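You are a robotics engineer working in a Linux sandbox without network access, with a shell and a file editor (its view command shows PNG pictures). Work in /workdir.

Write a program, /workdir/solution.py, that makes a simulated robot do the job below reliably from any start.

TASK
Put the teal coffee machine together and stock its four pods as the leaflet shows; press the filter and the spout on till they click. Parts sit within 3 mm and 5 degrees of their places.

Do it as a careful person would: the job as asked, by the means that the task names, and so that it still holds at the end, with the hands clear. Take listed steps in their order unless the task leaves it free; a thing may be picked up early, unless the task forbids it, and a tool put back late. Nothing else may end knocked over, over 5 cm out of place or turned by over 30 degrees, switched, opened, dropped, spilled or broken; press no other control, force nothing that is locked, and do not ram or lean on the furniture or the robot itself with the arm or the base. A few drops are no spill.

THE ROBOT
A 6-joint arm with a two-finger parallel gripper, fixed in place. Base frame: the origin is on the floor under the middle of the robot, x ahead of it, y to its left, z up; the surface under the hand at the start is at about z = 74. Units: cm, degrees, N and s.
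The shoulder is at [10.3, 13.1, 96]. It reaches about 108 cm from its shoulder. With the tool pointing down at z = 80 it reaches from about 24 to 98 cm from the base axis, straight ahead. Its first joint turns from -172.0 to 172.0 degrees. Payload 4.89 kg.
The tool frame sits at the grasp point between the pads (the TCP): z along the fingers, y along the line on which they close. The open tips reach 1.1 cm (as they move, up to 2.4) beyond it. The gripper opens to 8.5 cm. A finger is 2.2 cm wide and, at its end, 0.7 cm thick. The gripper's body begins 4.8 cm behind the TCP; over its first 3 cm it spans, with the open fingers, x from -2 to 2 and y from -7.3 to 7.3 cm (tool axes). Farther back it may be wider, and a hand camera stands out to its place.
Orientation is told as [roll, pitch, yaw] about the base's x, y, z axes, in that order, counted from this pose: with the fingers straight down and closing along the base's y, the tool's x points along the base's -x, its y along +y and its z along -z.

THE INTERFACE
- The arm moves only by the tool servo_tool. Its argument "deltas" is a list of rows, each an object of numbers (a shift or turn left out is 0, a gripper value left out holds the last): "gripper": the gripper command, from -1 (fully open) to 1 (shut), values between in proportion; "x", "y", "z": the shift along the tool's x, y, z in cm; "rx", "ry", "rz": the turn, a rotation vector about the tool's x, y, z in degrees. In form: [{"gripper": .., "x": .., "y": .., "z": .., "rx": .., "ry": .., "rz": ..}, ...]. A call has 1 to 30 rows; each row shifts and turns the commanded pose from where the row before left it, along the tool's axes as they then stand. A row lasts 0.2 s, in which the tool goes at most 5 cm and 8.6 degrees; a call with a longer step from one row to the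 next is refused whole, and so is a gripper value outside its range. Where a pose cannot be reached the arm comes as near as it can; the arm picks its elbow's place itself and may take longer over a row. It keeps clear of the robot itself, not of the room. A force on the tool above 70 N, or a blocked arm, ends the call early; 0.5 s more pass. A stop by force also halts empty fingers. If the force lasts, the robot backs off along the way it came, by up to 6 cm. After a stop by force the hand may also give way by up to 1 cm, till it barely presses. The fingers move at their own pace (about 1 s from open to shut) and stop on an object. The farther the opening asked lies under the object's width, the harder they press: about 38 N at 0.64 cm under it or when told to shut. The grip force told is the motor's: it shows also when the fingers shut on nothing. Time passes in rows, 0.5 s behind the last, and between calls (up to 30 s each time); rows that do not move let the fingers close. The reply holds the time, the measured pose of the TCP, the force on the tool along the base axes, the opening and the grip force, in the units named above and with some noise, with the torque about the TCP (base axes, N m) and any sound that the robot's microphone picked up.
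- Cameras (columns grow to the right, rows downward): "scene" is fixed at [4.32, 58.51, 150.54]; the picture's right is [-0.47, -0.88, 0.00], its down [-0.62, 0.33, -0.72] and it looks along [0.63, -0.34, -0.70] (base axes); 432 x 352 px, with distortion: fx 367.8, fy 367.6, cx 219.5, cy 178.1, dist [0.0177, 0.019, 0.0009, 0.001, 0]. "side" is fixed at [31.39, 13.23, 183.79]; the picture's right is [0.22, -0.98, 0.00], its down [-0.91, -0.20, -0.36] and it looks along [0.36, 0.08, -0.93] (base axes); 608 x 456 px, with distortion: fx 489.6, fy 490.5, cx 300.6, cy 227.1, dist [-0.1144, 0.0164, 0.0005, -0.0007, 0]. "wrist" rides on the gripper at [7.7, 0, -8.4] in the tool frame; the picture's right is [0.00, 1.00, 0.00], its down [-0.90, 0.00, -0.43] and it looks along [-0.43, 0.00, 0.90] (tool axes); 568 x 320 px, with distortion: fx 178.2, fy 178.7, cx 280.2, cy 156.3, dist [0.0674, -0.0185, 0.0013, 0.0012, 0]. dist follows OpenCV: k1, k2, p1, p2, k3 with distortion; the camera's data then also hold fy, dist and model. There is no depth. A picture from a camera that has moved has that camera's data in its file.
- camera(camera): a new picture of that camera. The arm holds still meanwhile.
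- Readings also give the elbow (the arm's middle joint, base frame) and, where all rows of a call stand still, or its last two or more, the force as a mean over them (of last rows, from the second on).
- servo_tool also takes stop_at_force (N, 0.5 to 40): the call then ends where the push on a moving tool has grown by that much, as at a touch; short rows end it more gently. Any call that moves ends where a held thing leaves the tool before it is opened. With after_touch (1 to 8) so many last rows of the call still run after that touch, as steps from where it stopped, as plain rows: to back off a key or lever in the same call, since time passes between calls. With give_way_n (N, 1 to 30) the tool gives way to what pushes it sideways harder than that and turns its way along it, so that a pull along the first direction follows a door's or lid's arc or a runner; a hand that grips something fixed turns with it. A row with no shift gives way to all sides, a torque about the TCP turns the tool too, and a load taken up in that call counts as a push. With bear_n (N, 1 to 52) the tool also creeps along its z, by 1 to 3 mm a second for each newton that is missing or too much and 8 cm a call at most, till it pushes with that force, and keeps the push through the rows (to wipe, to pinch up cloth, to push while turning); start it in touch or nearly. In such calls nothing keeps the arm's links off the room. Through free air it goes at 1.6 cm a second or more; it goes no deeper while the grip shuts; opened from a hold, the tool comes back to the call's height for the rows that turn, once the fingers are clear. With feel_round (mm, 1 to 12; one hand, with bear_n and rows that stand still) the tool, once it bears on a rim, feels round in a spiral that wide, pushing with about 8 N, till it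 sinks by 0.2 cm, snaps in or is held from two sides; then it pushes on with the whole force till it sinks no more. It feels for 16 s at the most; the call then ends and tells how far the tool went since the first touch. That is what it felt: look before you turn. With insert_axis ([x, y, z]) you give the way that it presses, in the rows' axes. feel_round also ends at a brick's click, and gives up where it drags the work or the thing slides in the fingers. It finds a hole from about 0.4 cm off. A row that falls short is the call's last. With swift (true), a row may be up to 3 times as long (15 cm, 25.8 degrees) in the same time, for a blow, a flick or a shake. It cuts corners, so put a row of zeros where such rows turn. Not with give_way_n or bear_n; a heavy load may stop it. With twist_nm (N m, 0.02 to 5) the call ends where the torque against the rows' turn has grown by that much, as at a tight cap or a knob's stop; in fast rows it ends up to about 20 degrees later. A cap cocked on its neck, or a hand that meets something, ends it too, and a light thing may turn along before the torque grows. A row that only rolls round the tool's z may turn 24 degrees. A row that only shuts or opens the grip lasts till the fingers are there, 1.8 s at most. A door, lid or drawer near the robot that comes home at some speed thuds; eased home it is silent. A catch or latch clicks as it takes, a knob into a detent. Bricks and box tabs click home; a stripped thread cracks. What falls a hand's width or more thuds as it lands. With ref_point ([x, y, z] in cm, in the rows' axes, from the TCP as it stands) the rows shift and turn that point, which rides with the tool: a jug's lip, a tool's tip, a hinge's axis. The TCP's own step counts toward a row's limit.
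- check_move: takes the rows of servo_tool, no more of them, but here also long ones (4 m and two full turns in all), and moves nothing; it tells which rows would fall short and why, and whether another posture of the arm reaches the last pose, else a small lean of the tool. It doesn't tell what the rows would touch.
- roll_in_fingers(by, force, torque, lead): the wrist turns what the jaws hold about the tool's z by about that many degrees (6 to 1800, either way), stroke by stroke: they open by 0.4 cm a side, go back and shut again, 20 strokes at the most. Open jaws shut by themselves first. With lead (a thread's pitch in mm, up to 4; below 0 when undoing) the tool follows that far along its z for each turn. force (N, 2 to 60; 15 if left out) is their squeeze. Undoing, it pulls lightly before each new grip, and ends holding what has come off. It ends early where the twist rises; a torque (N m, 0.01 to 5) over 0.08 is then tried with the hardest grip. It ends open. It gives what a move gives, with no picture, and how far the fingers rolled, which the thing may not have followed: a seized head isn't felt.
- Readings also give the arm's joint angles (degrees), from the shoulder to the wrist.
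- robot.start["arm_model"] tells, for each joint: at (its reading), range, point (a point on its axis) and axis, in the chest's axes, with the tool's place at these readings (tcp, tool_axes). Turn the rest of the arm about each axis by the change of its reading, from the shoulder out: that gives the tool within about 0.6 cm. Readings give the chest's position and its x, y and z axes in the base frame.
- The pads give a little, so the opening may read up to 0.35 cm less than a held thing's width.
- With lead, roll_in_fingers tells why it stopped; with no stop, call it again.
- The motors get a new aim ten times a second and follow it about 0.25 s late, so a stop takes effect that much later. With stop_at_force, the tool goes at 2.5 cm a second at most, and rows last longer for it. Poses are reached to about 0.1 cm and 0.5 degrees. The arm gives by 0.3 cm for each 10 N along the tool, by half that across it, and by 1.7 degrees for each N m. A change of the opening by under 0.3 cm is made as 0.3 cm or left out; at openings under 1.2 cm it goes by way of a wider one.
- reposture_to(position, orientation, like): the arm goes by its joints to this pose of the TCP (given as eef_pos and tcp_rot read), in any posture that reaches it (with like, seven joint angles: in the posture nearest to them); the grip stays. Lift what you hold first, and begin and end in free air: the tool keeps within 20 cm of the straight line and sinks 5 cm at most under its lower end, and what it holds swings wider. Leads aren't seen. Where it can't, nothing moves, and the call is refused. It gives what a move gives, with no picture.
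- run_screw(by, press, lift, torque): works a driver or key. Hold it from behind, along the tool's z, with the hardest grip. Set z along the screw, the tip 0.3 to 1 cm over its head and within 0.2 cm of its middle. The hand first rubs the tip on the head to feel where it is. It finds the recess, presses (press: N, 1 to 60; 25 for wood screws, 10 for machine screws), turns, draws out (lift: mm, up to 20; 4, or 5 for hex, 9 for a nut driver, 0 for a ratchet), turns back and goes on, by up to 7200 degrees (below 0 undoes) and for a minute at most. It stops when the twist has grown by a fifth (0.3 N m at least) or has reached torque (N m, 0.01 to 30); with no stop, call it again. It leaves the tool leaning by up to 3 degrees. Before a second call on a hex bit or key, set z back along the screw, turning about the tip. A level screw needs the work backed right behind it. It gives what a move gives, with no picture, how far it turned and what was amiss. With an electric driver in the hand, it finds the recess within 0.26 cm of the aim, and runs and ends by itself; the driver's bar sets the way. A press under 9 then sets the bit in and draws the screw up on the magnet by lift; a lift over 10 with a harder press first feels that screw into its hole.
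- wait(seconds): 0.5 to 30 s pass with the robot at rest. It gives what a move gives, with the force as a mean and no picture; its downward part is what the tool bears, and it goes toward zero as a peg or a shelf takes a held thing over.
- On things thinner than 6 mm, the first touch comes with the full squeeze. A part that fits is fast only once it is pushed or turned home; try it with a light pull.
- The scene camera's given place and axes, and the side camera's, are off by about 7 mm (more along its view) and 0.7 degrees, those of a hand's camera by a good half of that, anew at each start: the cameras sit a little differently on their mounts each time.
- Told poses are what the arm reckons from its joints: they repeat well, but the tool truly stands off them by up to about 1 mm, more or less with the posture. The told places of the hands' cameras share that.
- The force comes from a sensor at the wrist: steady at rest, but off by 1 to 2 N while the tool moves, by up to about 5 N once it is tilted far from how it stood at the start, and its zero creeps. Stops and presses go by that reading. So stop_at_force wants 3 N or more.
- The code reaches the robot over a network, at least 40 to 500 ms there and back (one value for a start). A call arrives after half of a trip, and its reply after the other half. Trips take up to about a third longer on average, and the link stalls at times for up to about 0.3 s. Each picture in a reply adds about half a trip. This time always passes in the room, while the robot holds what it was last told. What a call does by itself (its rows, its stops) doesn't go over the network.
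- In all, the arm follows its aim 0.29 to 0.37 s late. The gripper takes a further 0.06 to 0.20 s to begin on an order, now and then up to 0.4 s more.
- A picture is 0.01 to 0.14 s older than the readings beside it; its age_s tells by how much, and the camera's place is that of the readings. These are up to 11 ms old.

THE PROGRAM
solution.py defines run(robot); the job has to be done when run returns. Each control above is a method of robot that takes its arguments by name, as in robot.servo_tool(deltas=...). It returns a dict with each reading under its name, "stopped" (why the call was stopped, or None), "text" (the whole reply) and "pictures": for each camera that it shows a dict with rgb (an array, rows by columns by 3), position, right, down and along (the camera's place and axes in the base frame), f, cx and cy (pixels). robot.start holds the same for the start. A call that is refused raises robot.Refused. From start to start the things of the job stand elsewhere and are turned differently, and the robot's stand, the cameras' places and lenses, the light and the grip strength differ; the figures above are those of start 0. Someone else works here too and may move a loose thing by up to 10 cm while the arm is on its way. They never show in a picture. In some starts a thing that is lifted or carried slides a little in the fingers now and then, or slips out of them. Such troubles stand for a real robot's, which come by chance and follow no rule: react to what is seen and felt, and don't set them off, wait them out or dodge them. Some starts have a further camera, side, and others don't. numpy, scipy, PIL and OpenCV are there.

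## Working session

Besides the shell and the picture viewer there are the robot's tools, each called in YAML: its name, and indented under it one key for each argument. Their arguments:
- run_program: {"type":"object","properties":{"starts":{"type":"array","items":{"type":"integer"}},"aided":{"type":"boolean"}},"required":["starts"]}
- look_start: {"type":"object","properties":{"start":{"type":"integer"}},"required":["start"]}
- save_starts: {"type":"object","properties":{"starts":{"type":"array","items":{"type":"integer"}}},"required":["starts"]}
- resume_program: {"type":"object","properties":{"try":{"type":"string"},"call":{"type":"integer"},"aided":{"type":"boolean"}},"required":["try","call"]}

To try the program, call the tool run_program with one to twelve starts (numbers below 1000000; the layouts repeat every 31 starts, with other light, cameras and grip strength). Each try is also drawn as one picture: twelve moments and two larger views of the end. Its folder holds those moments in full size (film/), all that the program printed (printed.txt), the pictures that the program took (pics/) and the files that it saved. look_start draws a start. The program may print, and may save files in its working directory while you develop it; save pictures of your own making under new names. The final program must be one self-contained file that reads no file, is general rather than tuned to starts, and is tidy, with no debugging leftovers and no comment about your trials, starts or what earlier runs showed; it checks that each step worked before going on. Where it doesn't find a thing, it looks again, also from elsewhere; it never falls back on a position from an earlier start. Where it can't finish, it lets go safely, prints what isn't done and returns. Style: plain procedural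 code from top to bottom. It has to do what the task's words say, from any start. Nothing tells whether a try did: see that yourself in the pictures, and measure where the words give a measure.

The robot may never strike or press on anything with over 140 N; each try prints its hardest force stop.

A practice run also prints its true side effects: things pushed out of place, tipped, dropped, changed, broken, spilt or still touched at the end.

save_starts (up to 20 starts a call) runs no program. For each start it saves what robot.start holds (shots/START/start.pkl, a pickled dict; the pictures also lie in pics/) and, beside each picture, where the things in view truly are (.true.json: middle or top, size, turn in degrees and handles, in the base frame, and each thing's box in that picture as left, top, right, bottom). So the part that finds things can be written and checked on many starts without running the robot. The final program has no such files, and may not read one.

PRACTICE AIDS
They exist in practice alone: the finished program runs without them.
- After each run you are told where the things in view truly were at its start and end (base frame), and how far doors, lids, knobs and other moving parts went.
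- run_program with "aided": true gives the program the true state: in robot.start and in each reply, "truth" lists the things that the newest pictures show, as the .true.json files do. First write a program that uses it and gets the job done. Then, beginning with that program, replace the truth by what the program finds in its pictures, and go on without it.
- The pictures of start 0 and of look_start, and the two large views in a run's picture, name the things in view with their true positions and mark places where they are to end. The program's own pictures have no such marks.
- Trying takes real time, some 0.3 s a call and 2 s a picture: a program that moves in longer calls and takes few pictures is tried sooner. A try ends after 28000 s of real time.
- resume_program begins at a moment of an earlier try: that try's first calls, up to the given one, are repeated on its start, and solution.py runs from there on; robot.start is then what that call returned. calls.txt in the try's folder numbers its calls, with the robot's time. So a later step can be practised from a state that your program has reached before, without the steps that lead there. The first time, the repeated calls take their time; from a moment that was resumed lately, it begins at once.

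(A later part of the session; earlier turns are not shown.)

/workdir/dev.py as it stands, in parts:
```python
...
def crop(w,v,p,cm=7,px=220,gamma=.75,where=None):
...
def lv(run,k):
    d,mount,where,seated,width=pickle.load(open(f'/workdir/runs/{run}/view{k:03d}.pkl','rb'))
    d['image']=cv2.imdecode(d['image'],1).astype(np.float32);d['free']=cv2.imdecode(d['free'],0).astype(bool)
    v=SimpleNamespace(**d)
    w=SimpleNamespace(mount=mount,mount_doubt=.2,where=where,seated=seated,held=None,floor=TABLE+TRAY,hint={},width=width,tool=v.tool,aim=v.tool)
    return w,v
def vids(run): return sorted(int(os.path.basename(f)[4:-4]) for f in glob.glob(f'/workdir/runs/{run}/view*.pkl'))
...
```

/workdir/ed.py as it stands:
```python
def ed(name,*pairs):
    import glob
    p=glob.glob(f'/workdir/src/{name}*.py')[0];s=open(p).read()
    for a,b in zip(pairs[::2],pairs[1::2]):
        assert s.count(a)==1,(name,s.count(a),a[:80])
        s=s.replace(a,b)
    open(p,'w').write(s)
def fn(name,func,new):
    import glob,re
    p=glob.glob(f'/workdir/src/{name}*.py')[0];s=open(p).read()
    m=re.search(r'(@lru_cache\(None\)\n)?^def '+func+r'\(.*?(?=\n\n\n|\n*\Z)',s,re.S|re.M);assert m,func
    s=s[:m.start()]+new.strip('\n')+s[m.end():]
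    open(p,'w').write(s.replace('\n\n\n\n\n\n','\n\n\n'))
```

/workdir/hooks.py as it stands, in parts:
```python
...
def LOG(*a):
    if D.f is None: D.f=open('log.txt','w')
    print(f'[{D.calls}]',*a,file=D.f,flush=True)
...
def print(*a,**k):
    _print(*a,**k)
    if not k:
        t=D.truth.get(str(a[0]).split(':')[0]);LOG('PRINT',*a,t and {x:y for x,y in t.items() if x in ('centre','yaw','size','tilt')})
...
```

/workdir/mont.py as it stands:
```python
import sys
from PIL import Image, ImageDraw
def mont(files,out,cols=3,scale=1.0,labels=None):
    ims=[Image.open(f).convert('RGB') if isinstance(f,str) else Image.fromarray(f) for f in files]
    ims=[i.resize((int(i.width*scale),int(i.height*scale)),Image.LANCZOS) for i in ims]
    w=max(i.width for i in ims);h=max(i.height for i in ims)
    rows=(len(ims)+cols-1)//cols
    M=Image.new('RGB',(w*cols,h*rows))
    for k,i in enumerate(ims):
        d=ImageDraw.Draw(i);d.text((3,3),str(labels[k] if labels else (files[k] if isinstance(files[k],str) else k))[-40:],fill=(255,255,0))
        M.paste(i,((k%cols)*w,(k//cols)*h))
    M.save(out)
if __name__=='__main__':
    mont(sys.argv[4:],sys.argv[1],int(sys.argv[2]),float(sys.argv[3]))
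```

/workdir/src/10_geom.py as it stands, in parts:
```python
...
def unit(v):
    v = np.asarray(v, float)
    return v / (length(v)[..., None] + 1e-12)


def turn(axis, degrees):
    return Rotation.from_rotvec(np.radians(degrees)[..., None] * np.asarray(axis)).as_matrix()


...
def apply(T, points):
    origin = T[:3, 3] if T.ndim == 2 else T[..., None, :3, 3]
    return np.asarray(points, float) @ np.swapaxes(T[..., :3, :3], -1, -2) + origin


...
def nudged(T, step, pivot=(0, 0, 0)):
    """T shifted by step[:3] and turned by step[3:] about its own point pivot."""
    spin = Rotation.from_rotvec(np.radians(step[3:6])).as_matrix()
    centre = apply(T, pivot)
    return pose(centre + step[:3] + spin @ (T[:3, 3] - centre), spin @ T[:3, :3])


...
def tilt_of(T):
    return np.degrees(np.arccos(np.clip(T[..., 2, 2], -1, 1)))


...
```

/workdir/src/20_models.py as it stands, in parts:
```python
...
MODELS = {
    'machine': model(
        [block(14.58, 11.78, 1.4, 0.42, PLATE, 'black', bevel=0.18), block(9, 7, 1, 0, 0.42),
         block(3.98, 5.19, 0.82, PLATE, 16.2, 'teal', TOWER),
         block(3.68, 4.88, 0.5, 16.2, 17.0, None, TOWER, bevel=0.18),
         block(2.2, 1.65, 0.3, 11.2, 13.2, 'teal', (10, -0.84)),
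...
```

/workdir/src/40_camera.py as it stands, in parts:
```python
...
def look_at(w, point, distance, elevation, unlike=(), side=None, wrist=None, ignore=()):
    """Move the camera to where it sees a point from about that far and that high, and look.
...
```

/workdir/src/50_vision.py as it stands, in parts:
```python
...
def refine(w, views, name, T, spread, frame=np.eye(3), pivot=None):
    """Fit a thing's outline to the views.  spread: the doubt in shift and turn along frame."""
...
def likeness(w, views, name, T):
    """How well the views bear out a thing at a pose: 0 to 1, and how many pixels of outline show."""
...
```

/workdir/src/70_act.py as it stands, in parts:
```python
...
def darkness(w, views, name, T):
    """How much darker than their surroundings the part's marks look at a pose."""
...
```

```bash
cd /workdir && cat src/70_act.py; cat hooks.py dev.py summ.py ed.py build.py
```

```text
# ---------------------------------------------------------------- handling the parts


def levelled(T):
    """A pose that is nearly upright, made quite upright."""
    return pose(T[:3, 3], swing(T[:3, 2], Z) @ T[:3, :3]) if tilt_of(T) < 3 else T


def confirm(w, name, views):
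    """Refit a loose part to the views; False if the newest one doesn't show it there."""
    T = levelled(w.where[name])
    lean = 0.3 if tilt_of(T) < 1 and name != 'spout' else 2.0
    T = refine(w, views, name, T, [0.25, 0.25, 0.15, lean, lean, 2.5])
    score, pixels = likeness(w, views[-1:], name, T)
    if score > 0.3 or pixels < 20:
        w.where[name] = T
    return w.where[name] is T


def darkness(w, views, name, T):
    """How much darker than their surroundings the part's marks look at a pose."""
    ratios = []
    for at, normal, aside in MARKS.get(name, ()):
        points = apply(T, np.array(at) + np.outer(np.arange(-6, 7) / 4, aside) + 0.02 * normal)
        for view in views:
            pixels, shown = unhidden(w, view, name, T, points)
            if shown[4:9].all() and unit(eye_of(w, view) - points[6]) @ T[:3, :3] @ normal > 0.3:
                light = sample(view.image, pixels[None])[0].sum(1) + 15
                ratios.append(1 - min(1, (light[4:9] / np.minimum(light[:5], light[8:])).min()))
    return sum(ratios) / (len(ratios) + 2)


def study(w, name):
    """Look at a part from its ends and sides, to tell how it leans and which end is which."""
    thing, T = MODELS[name], w.where[name]
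    centre = apply(T, thing.centre)
    lengthwise = Y if name == 'spout' else Z
    along = unit(T[:3, :3] @ lengthwise * [1, 1, 0] + 1e-3)
    views = []
    for bearing in (90, 0, -90, 180):
        side = turn(Z, bearing) @ along * np.cos(np.radians(40)) + Z * np.sin(np.radians(40))
        views.append(look_at(w, centre, 13 + thing.radius, 40, side=side, ignore=[name]))
    fits = [refine(w, views, name, nudged(T, np.r_[0, 0, 0, roll * T[:3, 1]], thing.blocks[0].centre),
                   [0.4, 0.4, 0.4, 6, 6, 4]) for roll in ((0, -20, 20, -45, 45) if name == 'spout' else [0])]
    T = max(fits, key=lambda fit: likeness(w, views, name, fit)[0])
    other = T @ nudged(np.eye(4), np.r_[0, 0, 0, 180 * np.cross(X, lengthwise)], thing.centre)
    fits = [refine(w, views, name, fit, [0.15, 0.15, 0.15, 1, 1, 1]) for fit in (T, other)]
    w.where[name] = max(fits, key=lambda fit: likeness(w, views, name, fit)[0] + darkness(w, views, name, fit))
    return views


def locate(w, name):
    """Look at a part afresh, and for it if it isn't where it was.  Returns views that show it."""
    views = None
    if name in w.where:
        thing = MODELS[name]
        w.hint[name] = apply(w.where[name], thing.centre)
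        views = [look_at(w, w.hint[name], 17 + thing.radius, 72, ignore=[name])]
        review(w, views[0], [name])
        if not confirm(w, name, views):
            del w.where[name]
    if name not in w.where:
        views = search(w, name, w.hint[name])
        if not views:
            raise Trouble(f'the {name} was not found')
    if name == 'spout' or tilt_of(w.where[name]) > 8:
        views = study(w, name)
    return views


def fit_held(w, view, spread):
    """The held part's pose in the tool's frame as a view shows it, and how well it matches."""
    name, T = w.held.name, view.tool @ w.held.pose
    T = refine(w, [view], name, T, spread, view.tool[:3, :3], apply(inverse(w.held.pose), Z))
    return inverse(view.tool) @ T, likeness(w, [view], name, T)[0]


def check_hold(w, view):
    """Follow the held part if it has slid in the fingers."""
    best, score = fit_held(w, view, [0.03, 0.03, 0.03, 0.2, 0.2, 0.2])
    for shift, swivel in ((0.4, 5), (1.0, 14)):
        slid, better = fit_held(w, view, [shift, 0.03, shift, 0.2, swivel, 0.2])
        if better > score + 0.06:
            best, score = slid, better
    w.held.pose = best
    view.load = {w.held.name: view.tool @ best}


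def pick_up(w, name, plan, views):
    """Close the fingers on a part, after a last look at it from just short of the grasp."""
    group, relative = plan.group, inverse(w.where[name]) @ plan.pick
    w.balked.append(plan.pick)
    set_opening(w, group.opening)
    if not travel(w, plan.pick @ pose(-4.5 * Z)):
        raise Trouble(f'there is no way to the {name}')
    if not confirm(w, name, views + [look(w)]):
        raise Trouble(f'the {name} is no longer where it was')
    goal = w.where[name] @ relative
    for back, stride in ((3.5, 0.5), (0, 0.4)):
        slide(w, goal @ pose(-back * Z), stride, stop_at_force=7, settle=0 if back else 1)
        if length(w.tool[:3, 3] - apply(goal, -back * Z)) > 0.4:
            raise Trouble(f'the fingers met something on their way to the {name}')
    set_opening(w, 0)
    view, skew = look(w), abs(group.skew)
    T = refine(w, [view], name, skewed(goal, -group.skew / 2) @ inverse(plan.grasp),
               [0.12 + skew / 100] * 2 + [0.08, 0.4, 0.4, 0.7 + skew / 2], pivot=apply(plan.grasp, Z))
    if not -0.6 < w.width - group.width < 0.45 + skew / 12:
        set_opening(w, group.opening)
        raise Trouble(f'the fingers did not close on the {name}')
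    del w.where[name], w.balked[-1]
    w.held = SimpleNamespace(name=name, width=w.width, pose=inverse(w.tool) @ T)
    rise(w, 3)


def rise(w, height):
    """Lift the hand by about that much, by the way with the most room."""
    ways = [way_up(w.aim, direction)[:int(height / 0.6) + 1] for direction in (Z, -w.aim[:3, 2])]
    tools = max(ways, key=lambda way: len(way) * clearance(w, way, w.width, load_points(w)).clip(-1, 1).mean()
                + len(way) + (way is ways[0]))
    servo(w, tools[1:] if len(tools) > 1 else tools)


def let_go(w):
    """Open the fingers a little and draw them clear."""
    name, width = w.held.name, w.held.width
    T, w.held = w.tool @ w.held.pose, None
    set_opening(w, width + 1.0)
    w.where[name], w.aim = T, w.tool
    rise(w, 5)


def tool_over(w, target, height):
    """The tool's pose that holds the part so high above a target."""
    return shifted(target @ inverse(w.held.pose), height * Z)


def height_over(w, target):
    return (w.tool @ w.held.pose)[2, 3] - target[2, 3]


def set_down(w, spots):
    """Put the held part on one of these spots of the table, as upright as the grasp allows."""
    name, release = w.held.name, min(w.held.width + 1, WIDEST)
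    poses, sites = landings(name)[0], (pose(spots + TRAY * Z)[:, None] @ spins(12)).reshape(-1, 4, 4)
    for _ in range(3):
        costs = landing_costs(name, inverse(w.held.pose)[None], release)[0]
        good = np.argsort(costs)[:12]
        targets = sites @ poses[good, None]
        tools = tool_over(w, targets, 0)
        cost = (costs[good, None] + posture_cost(tools) + angle_between(tools, w.tool) / 120
                + np.arange(len(sites)) // 12 * 0.3)
        cost = crowding(w, name, [tools, shifted(tools, 3 * Z), tools @ pose(-4 * Z)], release, cost)
        target = targets.reshape(-1, 4, 4)[cost.argmin()]
        if np.isinf(cost.min()) or not travel(w, tool_over(w, target, 2)):
            break
        before = w.held.pose
        check_hold(w, look(w))
        if angle_between(before, w.held.pose) < 5:
            slide(w, tool_over(w, target, -0.9), 0.12, stop_at_force=4)
            return let_go(w)
    raise Trouble(f'the {name} could not be set down')


def follow_machine(w, views):
    """Refit the machine to the views; if the newest shows it gone, find it and return False."""
    T = refine(w, views, 'machine', w.where['machine'], [0.15, 0.15, 0.08, 0.1, 0.1, 0.4])
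    score, pixels = likeness(w, views[-1:], 'machine', T)
    if score > 0.25 or pixels < 100:
        note_place(w, 'machine', T)
        return True
    if not search(w, 'machine', T[:3, 3]):
        raise Trouble('the machine was not found')
    return False


def hover(w, name, place):
    """Bring the held part just over its place, and check on part and machine there."""
    for _ in range(3):
        seat = w.where['machine'] @ place
        if not travel(w, tool_over(w, seat, STEPS[name].depth + 1.5), feeling=10):
            raise Trouble(f'there is no way to the place of the {name}')
        view = look(w)
        check_hold(w, view)
        if follow_machine(w, [view]):
            if clearance(w, tool_over(w, w.where['machine'] @ place, 0)[None], w.width)[0] < 0:
                raise Trouble(f'the {name} no longer sits in the fingers as planned')
            return
    raise Trouble('the machine does not stay in its place')


def ease_off(w):
    """Back away from a push until the hand barely presses."""
    if length(np.array(w.reply['force'])) > 6:
        servo(w, [shifted(w.aim, 0.025 * np.array(w.reply['force']))])
        w.aim = w.tool


def lower_in(w, step, seat):
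    """Lower the held part till it touches, work it in if need be, and tell whether it is home."""
    def home():
        ease_off(w)
        return w.clicked if step.click else height_over(w, seat) < 0.22

    w.clicked = False
    slide(w, tool_over(w, seat, step.depth + 0.7), 0.3)
    for height, stride in ((step.depth - 0.8, 0.1), (1.5, 0.35), (-0.5, 0.1)):
        if height < height_over(w, seat):
            if not slide(w, tool_over(w, seat, height), stride, stop_at_force=5, settle=0):
                break
    if not home():
        check_hold(w, look(w))
    if not home():
        deeper = shifted(w.aim, -min(height_over(w, seat) + 1.0, 2.6) * Z)
        slide(w, deeper, 0.1, stop_at_force=28 if step.click else 12, settle=1)
    if not home():
        servo(w, [w.aim] * 3, bear_n=32 if step.click else 10, feel_round=4,
              insert_axis=(-w.tool[2, :3]).tolist())
    return home()


def put_in(w, name, place):
    """Seat the held part in its place on the machine."""
    for _ in range(3):
        hover(w, name, place)
        if lower_in(w, STEPS[name], w.where['machine'] @ place):
            return let_go(w)
        rise(w, STEPS[name].depth + 2 - height_over(w, w.where['machine'] @ place))
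    raise Trouble(f'the {name} does not go in')


def sits_right(w, name, place):
    """Whether pictures from two sides show the part in its place; if not, note where it is."""
    seat = w.where['machine'] @ place
    views = [look(w)]
    top = apply(seat, MODELS[name].corners[:, 2].max() * Z)
    views.append(look_at(w, top, 20, 75 if STEPS[name].depth > 3 else 55, views, ignore=[name]))
    follow_machine(w, views)
    seat = w.where['machine'] @ place
    w.where[name] = refine(w, views, name, seat, [0.25, 0.25, 0.25, 3, 3, 3])
    off = step_between(seat, w.where[name])
    seated, pixels = likeness(w, views, name, refine(w, views, name, seat, [0.04, 0.04, 0.06, 0.3, 0.3, 0.5]))
    free = likeness(w, views, name, w.where[name])[0]
    astray = free > seated + 0.06 and (length(off[:3]) > 0.35 or length(off[3:5]) > 4.5)
    return not astray and (seated > 0.12 or pixels < 60)


def install(w, name):
    """One go at a part: to its place if a single grasp allows it, else to a stopover."""
    views = locate(w, name)
    w.floor = np.clip(apply(w.where[name], MODELS[name].corners)[:, 2].min(), TABLE, TABLE + TRAY)
    plan = plan_move(w, name, direct=True)
    if plan is None or plan.cost > 9 and tilt_of(w.where[name]) > 15:
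        plan = plan_move(w, name, direct=False) or plan
    if plan is None:
        raise Trouble(f'no grasp on the {name} can be reached')
    spots = bare_spots(w, name) if plan.place is None else None
    pick_up(w, name, plan, views)
    w.floor = TABLE + TRAY
    if plan.place is None:
        return set_down(w, spots)
    put_in(w, name, plan.place)
    if not sits_right(w, name, plan.place):
        raise Trouble(f'the {name} does not sit right')
    w.seated[name] = plan.place
    note_place(w, 'machine', w.where['machine'])


def assemble(w):
    """Install the parts in the leaflet's order, starting a part afresh after any trouble."""
    for name in [name for name in STEPS if name not in w.seated]:
        troubled = False
        for _ in range(8):
            try:
                if troubled:
                    rise(w, 5)
                    follow_machine(w, look_round(w, apply(w.where['machine'], 4 * Z), 34, [80]))
                if w.held:
                    set_down(w, bare_spots(w, name))
                troubled = False
                install(w, name)
            except (Trouble, w.robot.Refused) as trouble:
                print(f'{name}: {trouble}; trying again')
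                troubled = True
            if name in w.seated:
                break
        else:
            raise Trouble(f'the {name} could not be put in')


def run(robot):
    w = SimpleNamespace(robot=robot, held=None, where={}, seated={}, hint={}, balked=[], clicked=False,
                        floor=TABLE + 27, mount_doubt=0.5)
    note_reply(w, robot.start)
    w.aim = w.tool
    picture = robot.start['pictures']['wrist']
    axes = Rotation.from_matrix(np.transpose([picture[key] for key in ('right', 'down', 'along')]))
    w.mount = inverse(w.tool) @ pose(picture['position'], axes.as_matrix())
    try:
        survey(w)
        assemble(w)
    except (Trouble, robot.Refused) as trouble:
        print(f'Giving up: {trouble}')
    if w.held:
        slide(w, shifted(w.aim, (TABLE - w.aim[2, 3]) * Z), 0.3, stop_at_force=4)
        let_go(w)
    rise(w, 12)
    missing = [name for name in STEPS if name not in w.seated]
    print('Not done: ' + ', '.join(missing) if missing else 'The machine is put together and stocked.')
# ---- dev hooks
import os,sys,time,pickle,traceback
np.set_printoptions(suppress=True,linewidth=220,precision=2)
NAMES={'teal coffee machine':'machine','drip tray':'drip tray','red float':'float','cup grid':'cup grid','grey pod box':'pod box','grey box lid':'box lid','frother jug':'jug','frother whisk':'whisk','round frother lid':'round lid','clear water tank':'tank','black tank lid':'tank lid','brew unit':'brew unit','teal machine hood':'hood','gold coffee pod':'gold pod','purple coffee pod':'purple pod','green coffee pod':'green pod'}
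D=SimpleNamespace(f=None,calls=0,pics=0,truth={},w=None,t0=time.time(),cpu=0,depth=0)
def LOG(*a):
    if D.f is None: D.f=open('log.txt','w')
    print(f'[{D.calls}]',*a,file=D.f,flush=True)
class Spy:
    def __init__(s,r): s.r=r;s.start=r.start;s.Refused=r.Refused
    def __getattr__(s,k):
        f=getattr(s.r,k)
        def g(**a):
            D.calls+=1;r=f(**a)
            if r.get('truth'):
                t=r['truth'];t=t['things'] if isinstance(t,dict) else t
                D.truth={NAMES.get(x['name'],x['name']):x for x in t}
            o={x:y for x,y in a.items() if x!='deltas'}
            if k!='camera':
                txt=[l for l in r['text'].split('\n') if not l.split(':')[0].strip() in ('clock','eef_pos','tcp_rot','force','moment','gripper_width','finger_force','joint angles','elbow','chest position','chest axes','mean force',"joints allow a turn about the tool's z of")]
                txt=[l.replace('the force on the tool changed by as much as was asked','FORCE').split('; the commanded')[0] for l in txt]
                h=''
                if D.w and D.w.held:
                    T=pose(r['eef_pos'],Rotation.from_euler('xyz',r['tcp_rot'],degrees=True).as_matrix()@DOWNWARD)@D.w.held.pose
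                    h=apply(inverse(D.w.where['machine']@STEPS[D.w.held.name].place),T[:3,3])
                if 'heard' in r['text'] and not D.depth: D.depth=1;LOG('KEYS',list(r))
                if r['stopped'] or 'bear_n' in o or txt: LOG('   ',len(a.get('deltas',[])),*[f'{x[:7]}={y}' for x,y in o.items() if x!='insert_axis'],'F',r['force'],'M',r['moment'],'w',r['gripper_width'],'at',h,'|',' '.join(txt)[:400])
            return r
        return g
def terr(name,T):
    t=D.truth.get(name)
    if not t or tilt_of(T)>20: return ''
    c=apply(T,MODELS[name].centre)
    y=(np.degrees(np.arctan2(T[1,0],T[0,0]))-t['yaw']+90)%180-90
    return f"err {c-t['centre']}"+(f' yaw {y:.1f}' if MODELS[name].turns<3 else '')
_look=look
def look(w):
    v=_look(w);v.id=D.calls;D.w=w
    d=dict(vars(v));d['image']=cv2.imencode('.png',v.image.clip(0,255).round().astype(np.uint8))[1];d['free']=cv2.imencode('.png',v.free.astype(np.uint8))[1]
    d['truth']=D.truth
    pickle.dump((d,w.mount,dict(w.where),dict(w.seated),w.width),open(f'view{v.id:03d}.pkl','wb'));return v
def wrap(n,after=None,before=None):
    f=globals()[n]
    def g(*a,**k):
        s=before(*a,**k) if before else None
        r=f(*a,**k)
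        if after: after(r,s,*a,**k)
        return r
    globals()[n]=g
def snap(w,name):
    d={k:v for k,v in vars(w).items() if k not in ('robot','reply')};d['held']=w.held and vars(w.held)
    pickle.dump(d,open(f'state{D.calls:03d}.pkl','wb'));LOG('=====',name,'clock',w.reply['clock'],'real',round(time.time()-D.t0))
wrap('install',before=snap)
wrap('survey',lambda r,s,w:LOG('survey',{n:terr(n,T) for n,T in list(w.where.items())[:3]}))
wrap('search',lambda r,s,w,n,*a,**k:LOG('  search ->',n,bool(r),w.where.get(n,np.eye(4))[:3,3],'tilt',tilt_of(w.where.get(n,np.eye(4))).round(),r and np.round(likeness(w,r,n,w.where[n]),2)),lambda w,n,near,**k:LOG('  search',n,near,k))
wrap('confirm',lambda r,s,w,n,v:LOG('  confirm',r,np.round(likeness(w,v[-1:],n,w.where[n]),2),'moved',w.where[n][:3,3]-s[:3,3],'z',w.where[n][2,3].round(2),terr(n,w.where[n])),lambda w,n,v:w.where[n])
wrap('study',lambda r,s,w,n:LOG('  study',np.round(likeness(w,r,n,w.where[n]),2),'dark',round(darkness(w,r,n,w.where[n]),2),'up',w.where[n][2,:],'turned',angle_between(s,w.where[n]).round()),lambda w,n:w.where[n])
wrap('plan_move',lambda p,s,w,n,*a:LOG('  plan',p and f'cost {p.cost:.1f} width {p.group.width} skew {p.group.skew} tcp {p.grasp[:3,3]} pick tilt {180-tilt_of(p.pick):.0f} put tilt {180-tilt_of(p.target@p.grasp):.0f}'))
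wrap('pick_up',lambda r,s,w,n,p,v:LOG('  picked w',w.width,'held-plan',step_between(np.eye(4),w.held.pose@p.grasp),terr(n,w.tool@w.held.pose)))
wrap('check_hold',lambda r,s,w,v:LOG('  hold',step_between(np.eye(4),w.held.pose@inverse(s)),np.round(likeness(w,[v],w.held.name,v.tool@w.held.pose),2),'w',w.width,terr(w.held.name,w.tool@w.held.pose)),lambda w,v:w.held.pose)
wrap('follow_machine',lambda r,s,w,v:LOG('  machine',r,step_between(s,w.where['machine']),np.round(likeness(w,v[-1:],'machine',w.where['machine']),2),terr('machine',w.where['machine'])),lambda w,v:w.where['machine'])
def _lg(w):
    e=step_between(w.where['machine']@STEPS[w.held.name].place,w.tool@w.held.pose);LOG('  let go at',e[:3],'tilt',tilt_of(w.tool@w.held.pose).round(1),'F',w.reply['force'])
wrap('let_go',before=_lg)
def _sr(r,s,w,n,place):
    t,m=D.truth.get(n),D.truth.get('machine');e=''
    if t: e=apply(inverse(w.where['machine']@STEPS[n].place),t['centre'])-MODELS[n].centre
    LOG('  sits',r,'seen',step_between(w.where['machine']@place,w.where[n]),'TRUE off seat',e)
wrap('sits_right',_sr)
_run=run;_survey=survey;_print=print
def print(*a,**k):
    _print(*a,**k)
    if not k:
        t=D.truth.get(str(a[0]).split(':')[0]);LOG('PRINT',*a,t and {x:y for x,y in t.items() if x in ('centre','yaw','size','tilt')})
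def run(robot):
    global survey,note_reply
    if os.path.exists('/workdir/subset.txt'):
        sets=[l.strip().split(',') for l in open('/workdir/subset.txt') if l.strip()]
        keep=sets[int(os.getcwd().split('start')[-1])//31%len(sets)]
        _sv=survey
        def survey(w):
            _sv(w)
            for n in list(STEPS):
                if n not in keep: del STEPS[n]
    if os.path.exists('/workdir/resume.pkl'):
        d=pickle.load(open('/workdir/resume.pkl','rb'))
        def survey(w): vars(w).update(d);w.held=d['held'] and SimpleNamespace(**d['held'])
        robot.start['pictures']={'wrist':dict(position=[0,0,0],right=X,down=Y,along=Z)}
    try: _run(Spy(robot))
    except Exception: LOG(traceback.format_exc());_print('CRASH')
    LOG('END',D.w and list(D.w.seated),'real',round(time.time()-D.t0),'cpu',round(time.process_time()))
import pickle,sys,time,glob,json,os
sys.path.insert(0,'/workdir')
from build import source
exec(compile(source(),'prog','exec'))
from mont import mont
import util
NAMES={'teal coffee machine':'machine','drip tray':'drip tray','red float':'float','cup grid':'cup grid','grey pod box':'pod box','grey box lid':'box lid','frother jug':'jug','frother whisk':'whisk','round frother lid':'round lid','clear water tank':'tank','black tank lid':'tank lid','brew unit':'brew unit','teal machine hood':'hood','gold coffee pod':'gold pod','purple coffee pod':'purple pod','green coffee pod':'green pod'}
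def true_where(s):
    return {NAMES[k]:pose([*t['centre'][:2],t['foot_top_z'][0]],turn(Z,t['yaw'])) for k,t in util.truth(s%31).items()}
def load_views(path):
    mount,log=pickle.load(open(path,'rb'))
    w=SimpleNamespace(mount=mount,mount_doubt=.5,where={},held=None,floor=TABLE+TRAY,seated={},hint={})
    V=[]
    for p,w.tool,w.width in log: V.append(view_from(w,p))
    w.aim=w.tool
    return w,V
def rgb(v,mask=True):
    im=v.image.clip(0,255).astype(np.uint8).copy()
    if mask:
        c,_=cv2.findContours(v.free.astype(np.uint8),cv2.RETR_LIST,cv2.CHAIN_APPROX_NONE);cv2.drawContours(im,c,-1,(0,255,0),1)
    return im
def shot_view(s,c):
    p=util.load_pic(f'/workdir/shots/{s}/pics/000_{c}')
    T=pose(p['position'],Rotation.from_matrix(np.array([p['right'],p['down'],p['along']]).T).as_matrix())
    w=SimpleNamespace(mount=np.eye(4),tool=T,width=8.5,mount_doubt=.5,where={},held=None,floor=TABLE+TRAY,seated={},hint={})
    if c=='wrist':
        w.mount=pose([7.68,0,-8.46],np.array([[0,1,0],[-.9028,0,-.4301],[-.4301,0,.9028]]).T);w.tool=T@inverse(w.mount)
        return w,view_from(w,p)
    w.mount=pose([0,0,100]);w.tool=T@inverse(w.mount)
    return w,view_from(w,p)
SHOTS=sorted(int(os.path.basename(d)) for d in glob.glob('/workdir/shots/*'))
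def draw(w,v,where,im=None,scale=1,col=(255,255,0)):
    im=cv2.resize(rgb(v,False),None,fx=scale,fy=scale,interpolation=cv2.INTER_CUBIC) if im is None else im
    for n,T in where.items():
        p=edge_profiles(w,v,n,T,1)
        if p is None: continue
        for u in (project(w,v,p.points)[0]+.5)*scale-.5: cv2.circle(im,tuple(int(q*16) for q in u),9,col,-1,cv2.LINE_AA,4)
    return im
def yaw_of(T): return np.degrees(np.arctan2(T[1,0],T[0,0]))
np.set_printoptions(suppress=True,linewidth=220,precision=2)
def crop(w,v,p,cm=7,px=220,gamma=.75,where=None):
    u=project(w,v,np.array([p]))[0][0];size=cm*v.lens[0,0]/apply(inverse(v.tool@w.mount),p)[2];k=px/2/size
    A=np.array([[k,0,px/2-k*u[0]],[0,k,px/2-k*u[1]]],float)
    im=cv2.warpAffine((255*(v.image.clip(0,255)/255)**gamma).astype(np.uint8),A,(px,px),flags=cv2.INTER_CUBIC)
    for n,T in (where or {}).items():
        e=edge_profiles(w,v,n,T,1)
        if e:
            for q in project(w,v,e.points)[0]@A[:,:2].T+A[:,2]: cv2.circle(im,tuple(int(a*16) for a in q),10,(255,255,0),-1,cv2.LINE_AA,4)
    return im
def lv(run,k):
    d,mount,where,seated,width=pickle.load(open(f'/workdir/runs/{run}/view{k:03d}.pkl','rb'))
    d['image']=cv2.imdecode(d['image'],1).astype(np.float32);d['free']=cv2.imdecode(d['free'],0).astype(bool)
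    v=SimpleNamespace(**d)
    w=SimpleNamespace(mount=mount,mount_doubt=.2,where=where,seated=seated,held=None,floor=TABLE+TRAY,hint={},width=width,tool=v.tool,aim=v.tool)
    return w,v
def vids(run): return sorted(int(os.path.basename(f)[4:-4]) for f in glob.glob(f'/workdir/runs/{run}/view*.pkl'))
def lstate(run,k):
    w=SimpleNamespace(**pickle.load(open(f'/workdir/runs/{run}/state{k:03d}.pkl','rb')))
    if w.held: w.held=SimpleNamespace(**w.held)
    return w
import re,sys,glob,numpy as np
run=sys.argv[1]
num=lambda s:[float(x) for x in re.findall(r'-?\d+\.?\d*(?:e-?\d+)?',s)]
for f in sorted(glob.glob(f'/workdir/runs/{run}_*/log.txt')):
    L=open(f).read().splitlines();part='';out=[]
    for l in L:
        c=l.split(']')[0]+']'
        if '=====' in l: part=l.split('=====')[1].split('clock')[0].strip()
        elif '  hold' in l:
            e=num(l.split('[')[2])
            if np.linalg.norm(e[:3])>.3 or np.linalg.norm(e[3:])>2.5: out.append(f'{c}{part}: slid {np.round(e,1)[[0,2,4]]} '+l.split('] [')[-1])
            elif 'err' in l and np.linalg.norm(num(l.split('err')[1])[:3])>.3: out.append(f'{c}{part}: hold err '+l.split('] [')[-1])
        elif 'stop_at=12' in l or 'feel_ro' in l or ('stop_at=28' in l and 'snap' not in l): out.append(f'{c}{part}: '+re.sub(r' M \[.*?\] w \S+','',l.split(']',1)[1].strip())[:110])
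        elif 'sits' in l:
            t=num(l.split('seat')[1])
            if 'False' in l or (t and np.linalg.norm(t)>.25): out.append(f'{c}{part}: '+l.split(']',1)[1].strip())
        elif 'machine False' in l or 'Traceback' in l or 'Error' in l or 'END' in l and 0: out.append(f'{c}{part}: '+l.split(']',1)[1].strip()[:100])
        elif 'search ->' in l: out.append(c+l.split(']',1)[1].strip()[:100])
        elif 'heard' in l and 'snap' not in l and 'KEYS' not in l: out.append(f'{c}{part}: '+l.split('|')[1][:100])
    print('##',f.split('/')[-2],L[-1].split(']')[-1]);print('\n'.join(out[:int(sys.argv[2]) if len(sys.argv)>2 else 14]))
def ed(name,*pairs):
    import glob
    p=glob.glob(f'/workdir/src/{name}*.py')[0];s=open(p).read()
    for a,b in zip(pairs[::2],pairs[1::2]):
        assert s.count(a)==1,(name,s.count(a),a[:80])
        s=s.replace(a,b)
    open(p,'w').write(s)
def fn(name,func,new):
    import glob,re
    p=glob.glob(f'/workdir/src/{name}*.py')[0];s=open(p).read()
    m=re.search(r'(@lru_cache\(None\)\n)?^def '+func+r'\(.*?(?=\n\n\n|\n*\Z)',s,re.S|re.M);assert m,func
    s=s[:m.start()]+new.strip('\n')+s[m.end():]
    open(p,'w').write(s.replace('\n\n\n\n\n\n','\n\n\n'))
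import glob,sys
def source(): return ''.join(open(f).read() for f in sorted(glob.glob('/workdir/src/*.py')))
if __name__=='__main__':
    s=source()
    for extra in sys.argv[1:]: s+='\n\n'+open(extra).read()
    open('/workdir/solution.py','w').write(s);print(len(s.splitlines()),'lines')
```

```bash
cd /workdir && export OMP_NUM_THREADS=1 && python3 - <<'E'
s=open('hooks.py').read()
s=s.replace("""lambda p,s,w,n,*a:LOG('  plan',p and f'cost {p.cost:.1f} width {p.group.width} skew {p.group.skew} tcp {p.grasp[:3,3]} pick tilt {180-tilt_of(p.pick):.0f} put tilt {180-tilt_of(p.target@p.grasp):.0f}'))""",
"""lambda p,s,w,n,**k:LOG('  plan',k,p and f'cost {p.cost:.1f} width {p.group.width} skew {p.group.skew} tcp {p.grasp[:3,3]} pick tilt {180-tilt_of(p.pick):.0f} put tilt {p.place is not None and round(180-tilt_of(p.place@p.grasp))} cpu {time.process_time()-s:.1f}'),lambda *a,**k:time.process_time())""")
open('hooks.py','w').write(s)
E
ls runs; for r in 011_start117 012_start315 012_start316 012_start320 012_start321; do echo $r; grep -n "study\|===== spout" runs/$r/log.txt; done; cat e15.py; cat e11.py
```

```text
003_start0
005_start3
005_start30
006_start0
007_start0
007_start6
008_start0
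008_start6
009_start0
009_start1
009_start10
009_start11
009_start2
009_start3
009_start4
009_start5
009_start6
009_start7
009_start8
009_start9
010_start24
011_start117
011_start148
011_start24
011_start55
011_start86
012_start310
012_start311
012_start312
012_start313
012_start314
012_start315
012_start316
012_start317
012_start318
012_start319
012_start320
012_start321
013_start0
011_start117
32:[146] ===== spout clock 379.0 real 351
34:[158]   study [   0.6  1175.35] dark 0.19 up [ 0.01  0.    1.   76.01] turned 10.0
012_start315
185:[346] ===== spout clock 868.4 real 993
187:[357]   study [   0.65 1209.  ] dark 0.22 up [ 0.02 -0.    1.   75.91] turned 180.0
012_start316
180:[453] ===== spout clock 1214.8 real 1185
182:[467]   study [   0.58 1305.56] dark 0.23 up [ 0.93 -0.11  0.35 76.24] turned 2.0
190:[487] ===== spout clock 1322.4 real 1280
192:[500]   study [   0.6  1194.37] dark 0.2 up [-0.   -0.19  0.98 75.17] turned 1.0
012_start320
182:[342] ===== spout clock 862.5 real 926
184:[353]   study [   0.48 1316.83] dark -0.08 up [-0.97 -0.    0.24 75.75] turned 1.0
192:[369] ===== spout clock 946.2 real 1006
196:[386]   study [   0.34 1318.77] dark -0.03 up [ 0.97  0.    0.24 75.77] turned 180.0
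199:[387] ===== spout clock 999.2 real 1041
201:[399]   study [   0.31 1319.05] dark -0.04 up [ 0.97  0.    0.23 75.77] turned 1.0
204:[400] ===== spout clock 1041.2 real 1068
206:[412]   study [   0.34 1324.42] dark -0.05 up [ 0.97  0.    0.23 75.76] turned 0.0
209:[413] ===== spout clock 1083.5 real 1098
211:[425]   study [   0.33 1323.76] dark -0.04 up [ 0.97  0.    0.24 75.77] turned 0.0
214:[426] ===== spout clock 1125.8 real 1132
216:[438]   study [   0.33 1323.92] dark -0.05 up [ 0.97 -0.    0.24 75.77] turned 0.0
219:[439] ===== spout clock 1168.0 real 1164
221:[451]   study [   0.33 1325.73] dark -0.05 up [ 0.97  0.    0.23 75.78] turned 0.0
224:[452] ===== spout clock 1210.0 real 1202
226:[464]   study [   0.34 1324.64] dark -0.04 up [ 0.97 -0.    0.24 75.76] turned 0.0
012_start321
182:[506] ===== spout clock 1242.2 real 1238
184:[518]   study [   0.61 1311.46] dark 0.04 up [-0.96  0.16  0.23 76.23] turned 4.0
192:[534] ===== spout clock 1317.5 real 1307
194:[545]   study [   0.66 1185.86] dark 0.25 up [-0.01 -0.19  0.98 75.08] turned 1.0
exec(open('/workdir/dev.py').read())
t=time.time()
for n in STEPS: print(n,[(float(g.width),len(g.tools)) for g in grasps_of(n)],end='; ')
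print(time.time()-t)
given=pickle.load(open('given.pkl','rb'))
for s in map(int,sys.argv[1:]):
    w=SimpleNamespace(where=true_where(s),held=None,floor=TABLE+TRAY);w.where['leaflet']=given[s][0]
    if s<12:
        f=pickle.load(open(f'v/found{s}.pkl','rb'))[1]
        for n in ('filter','spout','red pod')+(('float',) if s==7 else ()): w.where[n]=f[n]
    out=[];t=time.time()
    for n,st in STEPS.items():
        S=w.where['machine']@st.place
        if n in w.where:
            p=plan_move(w,n,S@spins(MODELS[n].turns),st.depth+1.5,grasps_of(n))
            if p is None:
                q=plan_move(w,n,pose([55,-5,130])@spins(24)@pose([0,0,-25]),1,grasps_of(n))
                out.append(f'{n}:'+('NONE' if q is None else f'stage{180-tilt_of(q.pick):.0f}'))
            elif p.cost>3 or tilt_of(p.pick)<175: out.append(f'{n}:{p.cost:.1f}/{180-tilt_of(p.pick):.0f}')
        w.where[n]=S
    print(s,round(time.time()-t),', '.join(out))
exec(open('/workdir/dev.py').read())
out={};given=pickle.load(open('given.pkl','rb'))
for s in map(int,sys.argv[1:]):
    w,V=load_views(f'runs/009_start{s}/look.pkl');t=time.time();tw=true_where(s);txt=''
    for n in ('machine','leaflet'):
        f=matches(w,V[:4],[n],[55,0],70,False,TABLE);adopt(w,f,.1);txt+=f'{n} {np.array([a[0] for a in f])} '
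    F=pose(w.where['machine'][:3,3],(w.where['leaflet']@inverse(LEAFLET_LEAN))[:3,:3])
    print('start',s,txt,step_between(given[s][0],w.where['leaflet']))
    adopt(w,matches(w,V[8:12],['machine'],F[:2,3],12,False,TABLE),.1)
    calibrate(w,V[8:12],['machine'])
    calibrate(w,V[4:],['machine'])
    adopt(w,matches(w,V,['leaflet'],apply(w.where['leaflet'],[0,-14.85,0]),6,False,TABLE),.1);print('   leaflet',step_between(given[s][0],w.where['leaflet']))
    f=[]
    for x,views in ((-34,V[4:8]),(34,V[12:16])): f+=matches(w,views,list(STEPS),apply(F,[x,1,0]),26)
    adopt(w,f,.1)
    for n in STEPS:
        r=sorted([a for a in f if a[1]==n],key=lambda a:-a[0])
        if n not in w.where: print('   missing',n);continue
        T=w.where[n];m=[a[0] for a in r if a[2] is T][0];d=length(T[:2,3]-tw[n][:2,3]) if n in tw else 0
        alt=[a[0] for a in r if length(a[2][:2,3]-T[:2,3])>3 or abs(tilt_of(a[2])-tilt_of(T))>20]+[0]
        if m<.3 or d>.3 or alt[0]>.8*m or tilt_of(T)>3: print(f'   {n:10s} merit {m:.2f} alt {alt[0]:.2f} d {d:.2f} z {T[2,3]:.2f} tilt {tilt_of(T):.0f}')
    calibrate(w,V[4:],list(w.where))
    print('   time',round(time.time()-t,1),'filter r',length(w.where.get('filter',np.eye(4))[:2,3]-[6,0]).round(1))
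    pickle.dump((w.mount,w.where),open(f'v/found{s}.pkl','wb'))
```

```bash
cd /workdir && export OMP_NUM_THREADS=1 && cat > e20.py <<'E'
exec(open('/workdir/dev.py').read())
cases=[('011_start117',158),('012_start315',357),('012_start316',467),('012_start316',500),('012_start320',353),('012_start320',386),('012_start320',412),('012_start321',518),('012_start321',545)]
ims=[]
for run,k in cases:
    ids=[i for i in vids(run) if i<=k][-4:]
    W=[lv(run,i) for i in ids];w=W[-1][0];V=[v for _,v in W]
    name='spout';thing=MODELS[name];T=w.where[name];t=time.time()
    fits = [refine(w, V, name, nudged(T, np.r_[0, 0, 0, roll * T[:3, 1]], thing.blocks[0].centre),[0.4, 0.4, 0.4, 6, 6, 4]) for roll in (0, -20, 20, -45, 45)]
    T = max(fits, key=lambda fit: likeness(w, V, name, fit)[0])
    other = T @ nudged(np.eye(4), np.r_[0, 0, 0, 180 * Z], thing.centre)
    fits = [refine(w, V, name, fit, [0.15, 0.15, 0.15, 1, 1, 1]) for fit in (T, other)]
    sc=[(likeness(w,V,name,f)[0],darkness(w,V,name,f)) for f in fits]
    print(run,k,np.round(sc,2).tolist(),round(time.time()-t,1))
    B=fits[int(np.argmax([a+b for a,b in sc]))]
    if k in (357,467,353,386,518):
        for v in V: ims.append(crop(w,v,apply(B,thing.centre),6,260,.6,{name:B}))
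mont(ims,'v/sp.png',4)
E
python3 e20.py
```

```text
011_start117 158 [[0.6, 0.2], [0.56, 0.0]] 0.4
012_start315 357 [[0.6, 0.0], [0.65, 0.22]] 0.4
012_start316 467 [[0.57, 0.35], [0.52, 0.07]] 0.4
012_start316 500 [[0.6, 0.2], [0.55, 0.01]] 0.3
012_start320 353 [[0.48, 0.12], [0.56, 0.18]] 0.3
012_start320 386 [[0.43, 0.26], [0.34, 0.03]] 0.3
012_start320 412 [[0.34, 0.03], [0.43, 0.27]] 0.3
012_start321 518 [[0.61, 0.27], [0.52, 0.08]] 0.4
012_start321 545 [[0.66, 0.25], [0.61, 0.0]] 0.3
```

View /workdir/v/sp.png

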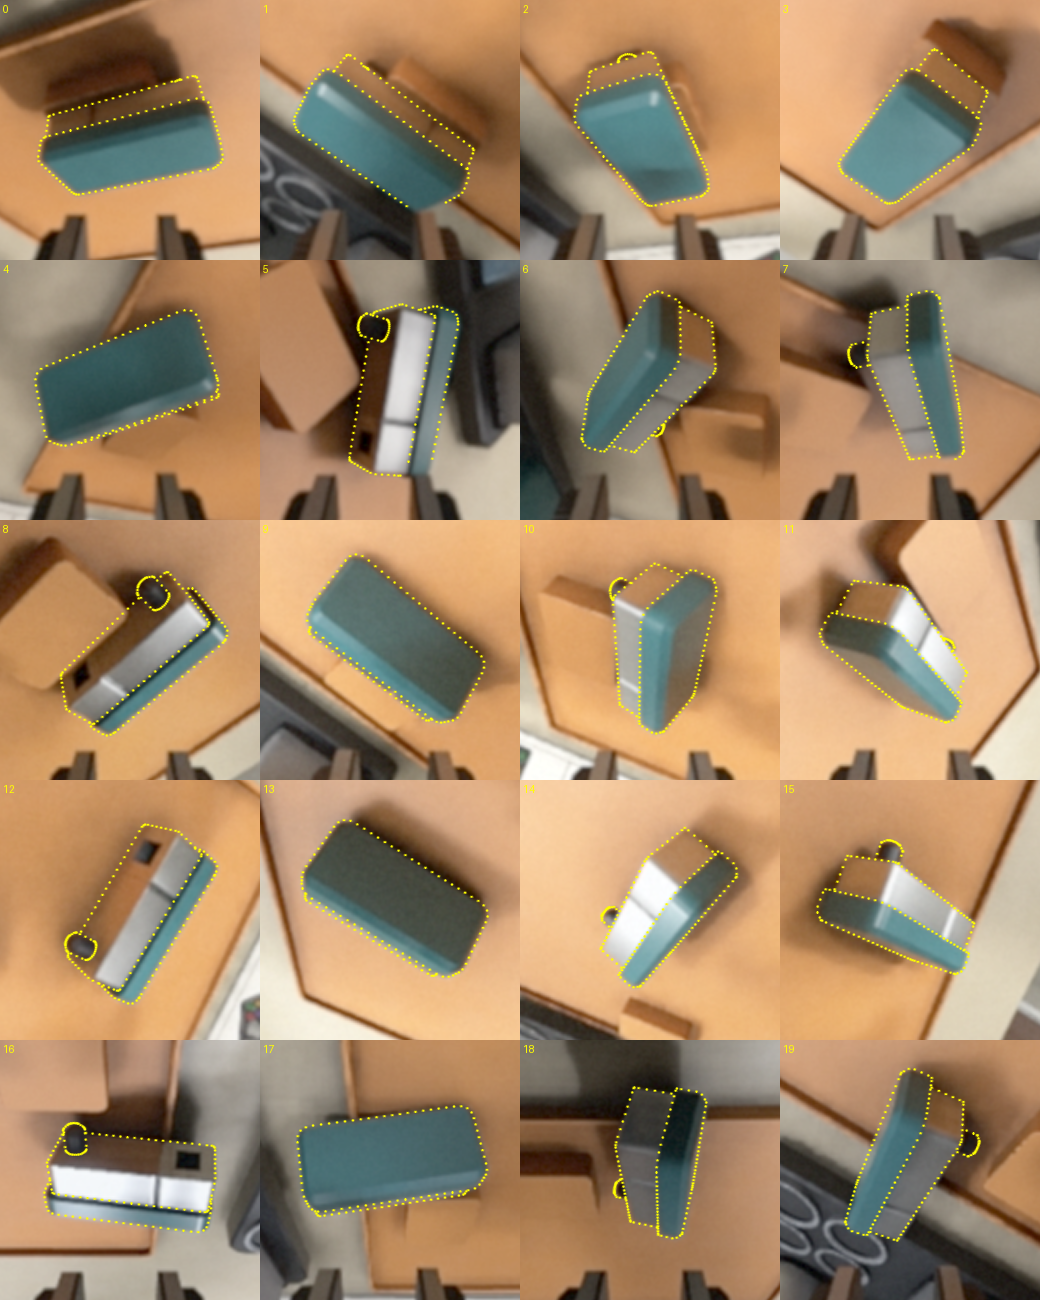

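```bash
cd /workdir && export OMP_NUM_THREADS=1 && python3 - <<'E'
from ed import *
fn('70','study','''
def study(w, name):
    """Look at a part from its ends and sides, to tell how it leans and which end is which."""
    thing, T = MODELS[name], w.where[name]
    centre = apply(T, thing.centre)
    lengthwise = Y if name == 'spout' else Z
    along = unit(T[:3, :3] @ lengthwise * [1, 1, 0] + 1e-3)
    views = []
    for bearing in (90, 0, -90, 180):
        side = unit(turn(Z, bearing) @ along + 0.85 * Z)
        with suppress(OutOfReach):
            views.append(look_at(w, centre, 13 + thing.radius, 40, side=side, ignore=[name]))
    w.where[name] = best_fit(w, views, name, lengthwise)
    return views
''')
ed('70','def study(w, name):','''def best_fit(w, views, name, lengthwise):
    """A part's pose, tried either end first and, for the spout, rolled by various angles."""
    thing, T, fits = MODELS[name], w.where[name], []
    other = T @ nudged(np.eye(4), np.r_[0, 0, 0, 180 * np.cross(X, lengthwise)], thing.centre)
    for start in (T, other):
        for roll in (0, -20, 20, -45, 45) if name == 'spout' else [0]:
            fit = nudged(start, np.r_[0, 0, 0, roll * start[:3, 1]], thing.blocks[0].centre)
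            fit = refine(w, views, name, fit, [0.4, 0.4, 0.4, 6, 6, 4])
            fits.append(refine(w, views, name, fit, [0.15, 0.15, 0.15, 2, 2, 2]))
    return max(fits, key=lambda fit: likeness(w, views, name, fit)[0] + darkness(w, views, name, fit))


def study(w, name):''')
E
cat > e20.py <<'E'
exec(open('/workdir/dev.py').read())
cases=[('011_start117',158),('012_start315',357),('012_start316',467),('012_start316',500),('012_start320',353),('012_start320',386),('012_start320',412),('012_start321',518),('012_start321',545)]
ims=[]
for run,k in cases:
    ids=[i for i in vids(run) if i<=k][-4:]
    W=[lv(run,i) for i in ids];w=W[-1][0];V=[v for _,v in W]
    name='spout';thing=MODELS[name];t=time.time()
    B=best_fit(w,V,name,Y)
    O=refine(w,V,name,B@nudged(np.eye(4),np.r_[0,0,0,180*Z],thing.centre),[.2,.2,.2,2,2,2])
    print(run,k,np.round([(likeness(w,V,name,f)[0],darkness(w,V,name,f)) for f in (B,O)],2).tolist(),round(time.time()-t,1),B[2])
    if k in (353,386):
        for v in V: ims.append(crop(w,v,apply(B,thing.centre),6,260,.6,{name:B}))
mont(ims,'v/sp.png',4)
E
python3 e20.py
```

```text
011_start117 158 [[0.6, 0.2], [0.56, 0.0]] 1.1 [-0.01  0.    1.   76.01]
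012_start315 357 [[0.65, 0.23], [0.61, 0.0]] 1.1 [ 0.01 -0.    1.   75.93]
012_start316 467 [[0.57, 0.35], [0.52, 0.07]] 1.3 [ 0.93 -0.11  0.35 76.25]
012_start316 500 [[0.6, 0.2], [0.55, 0.01]] 0.9 [-0.   -0.19  0.98 75.17]
012_start320 353 [[0.56, 0.18], [0.48, 0.12]] 1.1 [ 0.97 -0.    0.24 75.76]
012_start320 386 [[0.42, 0.27], [0.34, 0.03]] 1.0 [-0.97 -0.01  0.26 75.73]
012_start320 412 [[0.43, 0.27], [0.34, 0.03]] 1.0 [-0.97 -0.    0.24 75.75]
012_start321 518 [[0.61, 0.29], [0.52, 0.08]] 1.3 [-0.96  0.16  0.25 76.21]
012_start321 545 [[0.66, 0.26], [0.61, 0.0]] 1.0 [-0.   -0.19  0.98 75.08]
```

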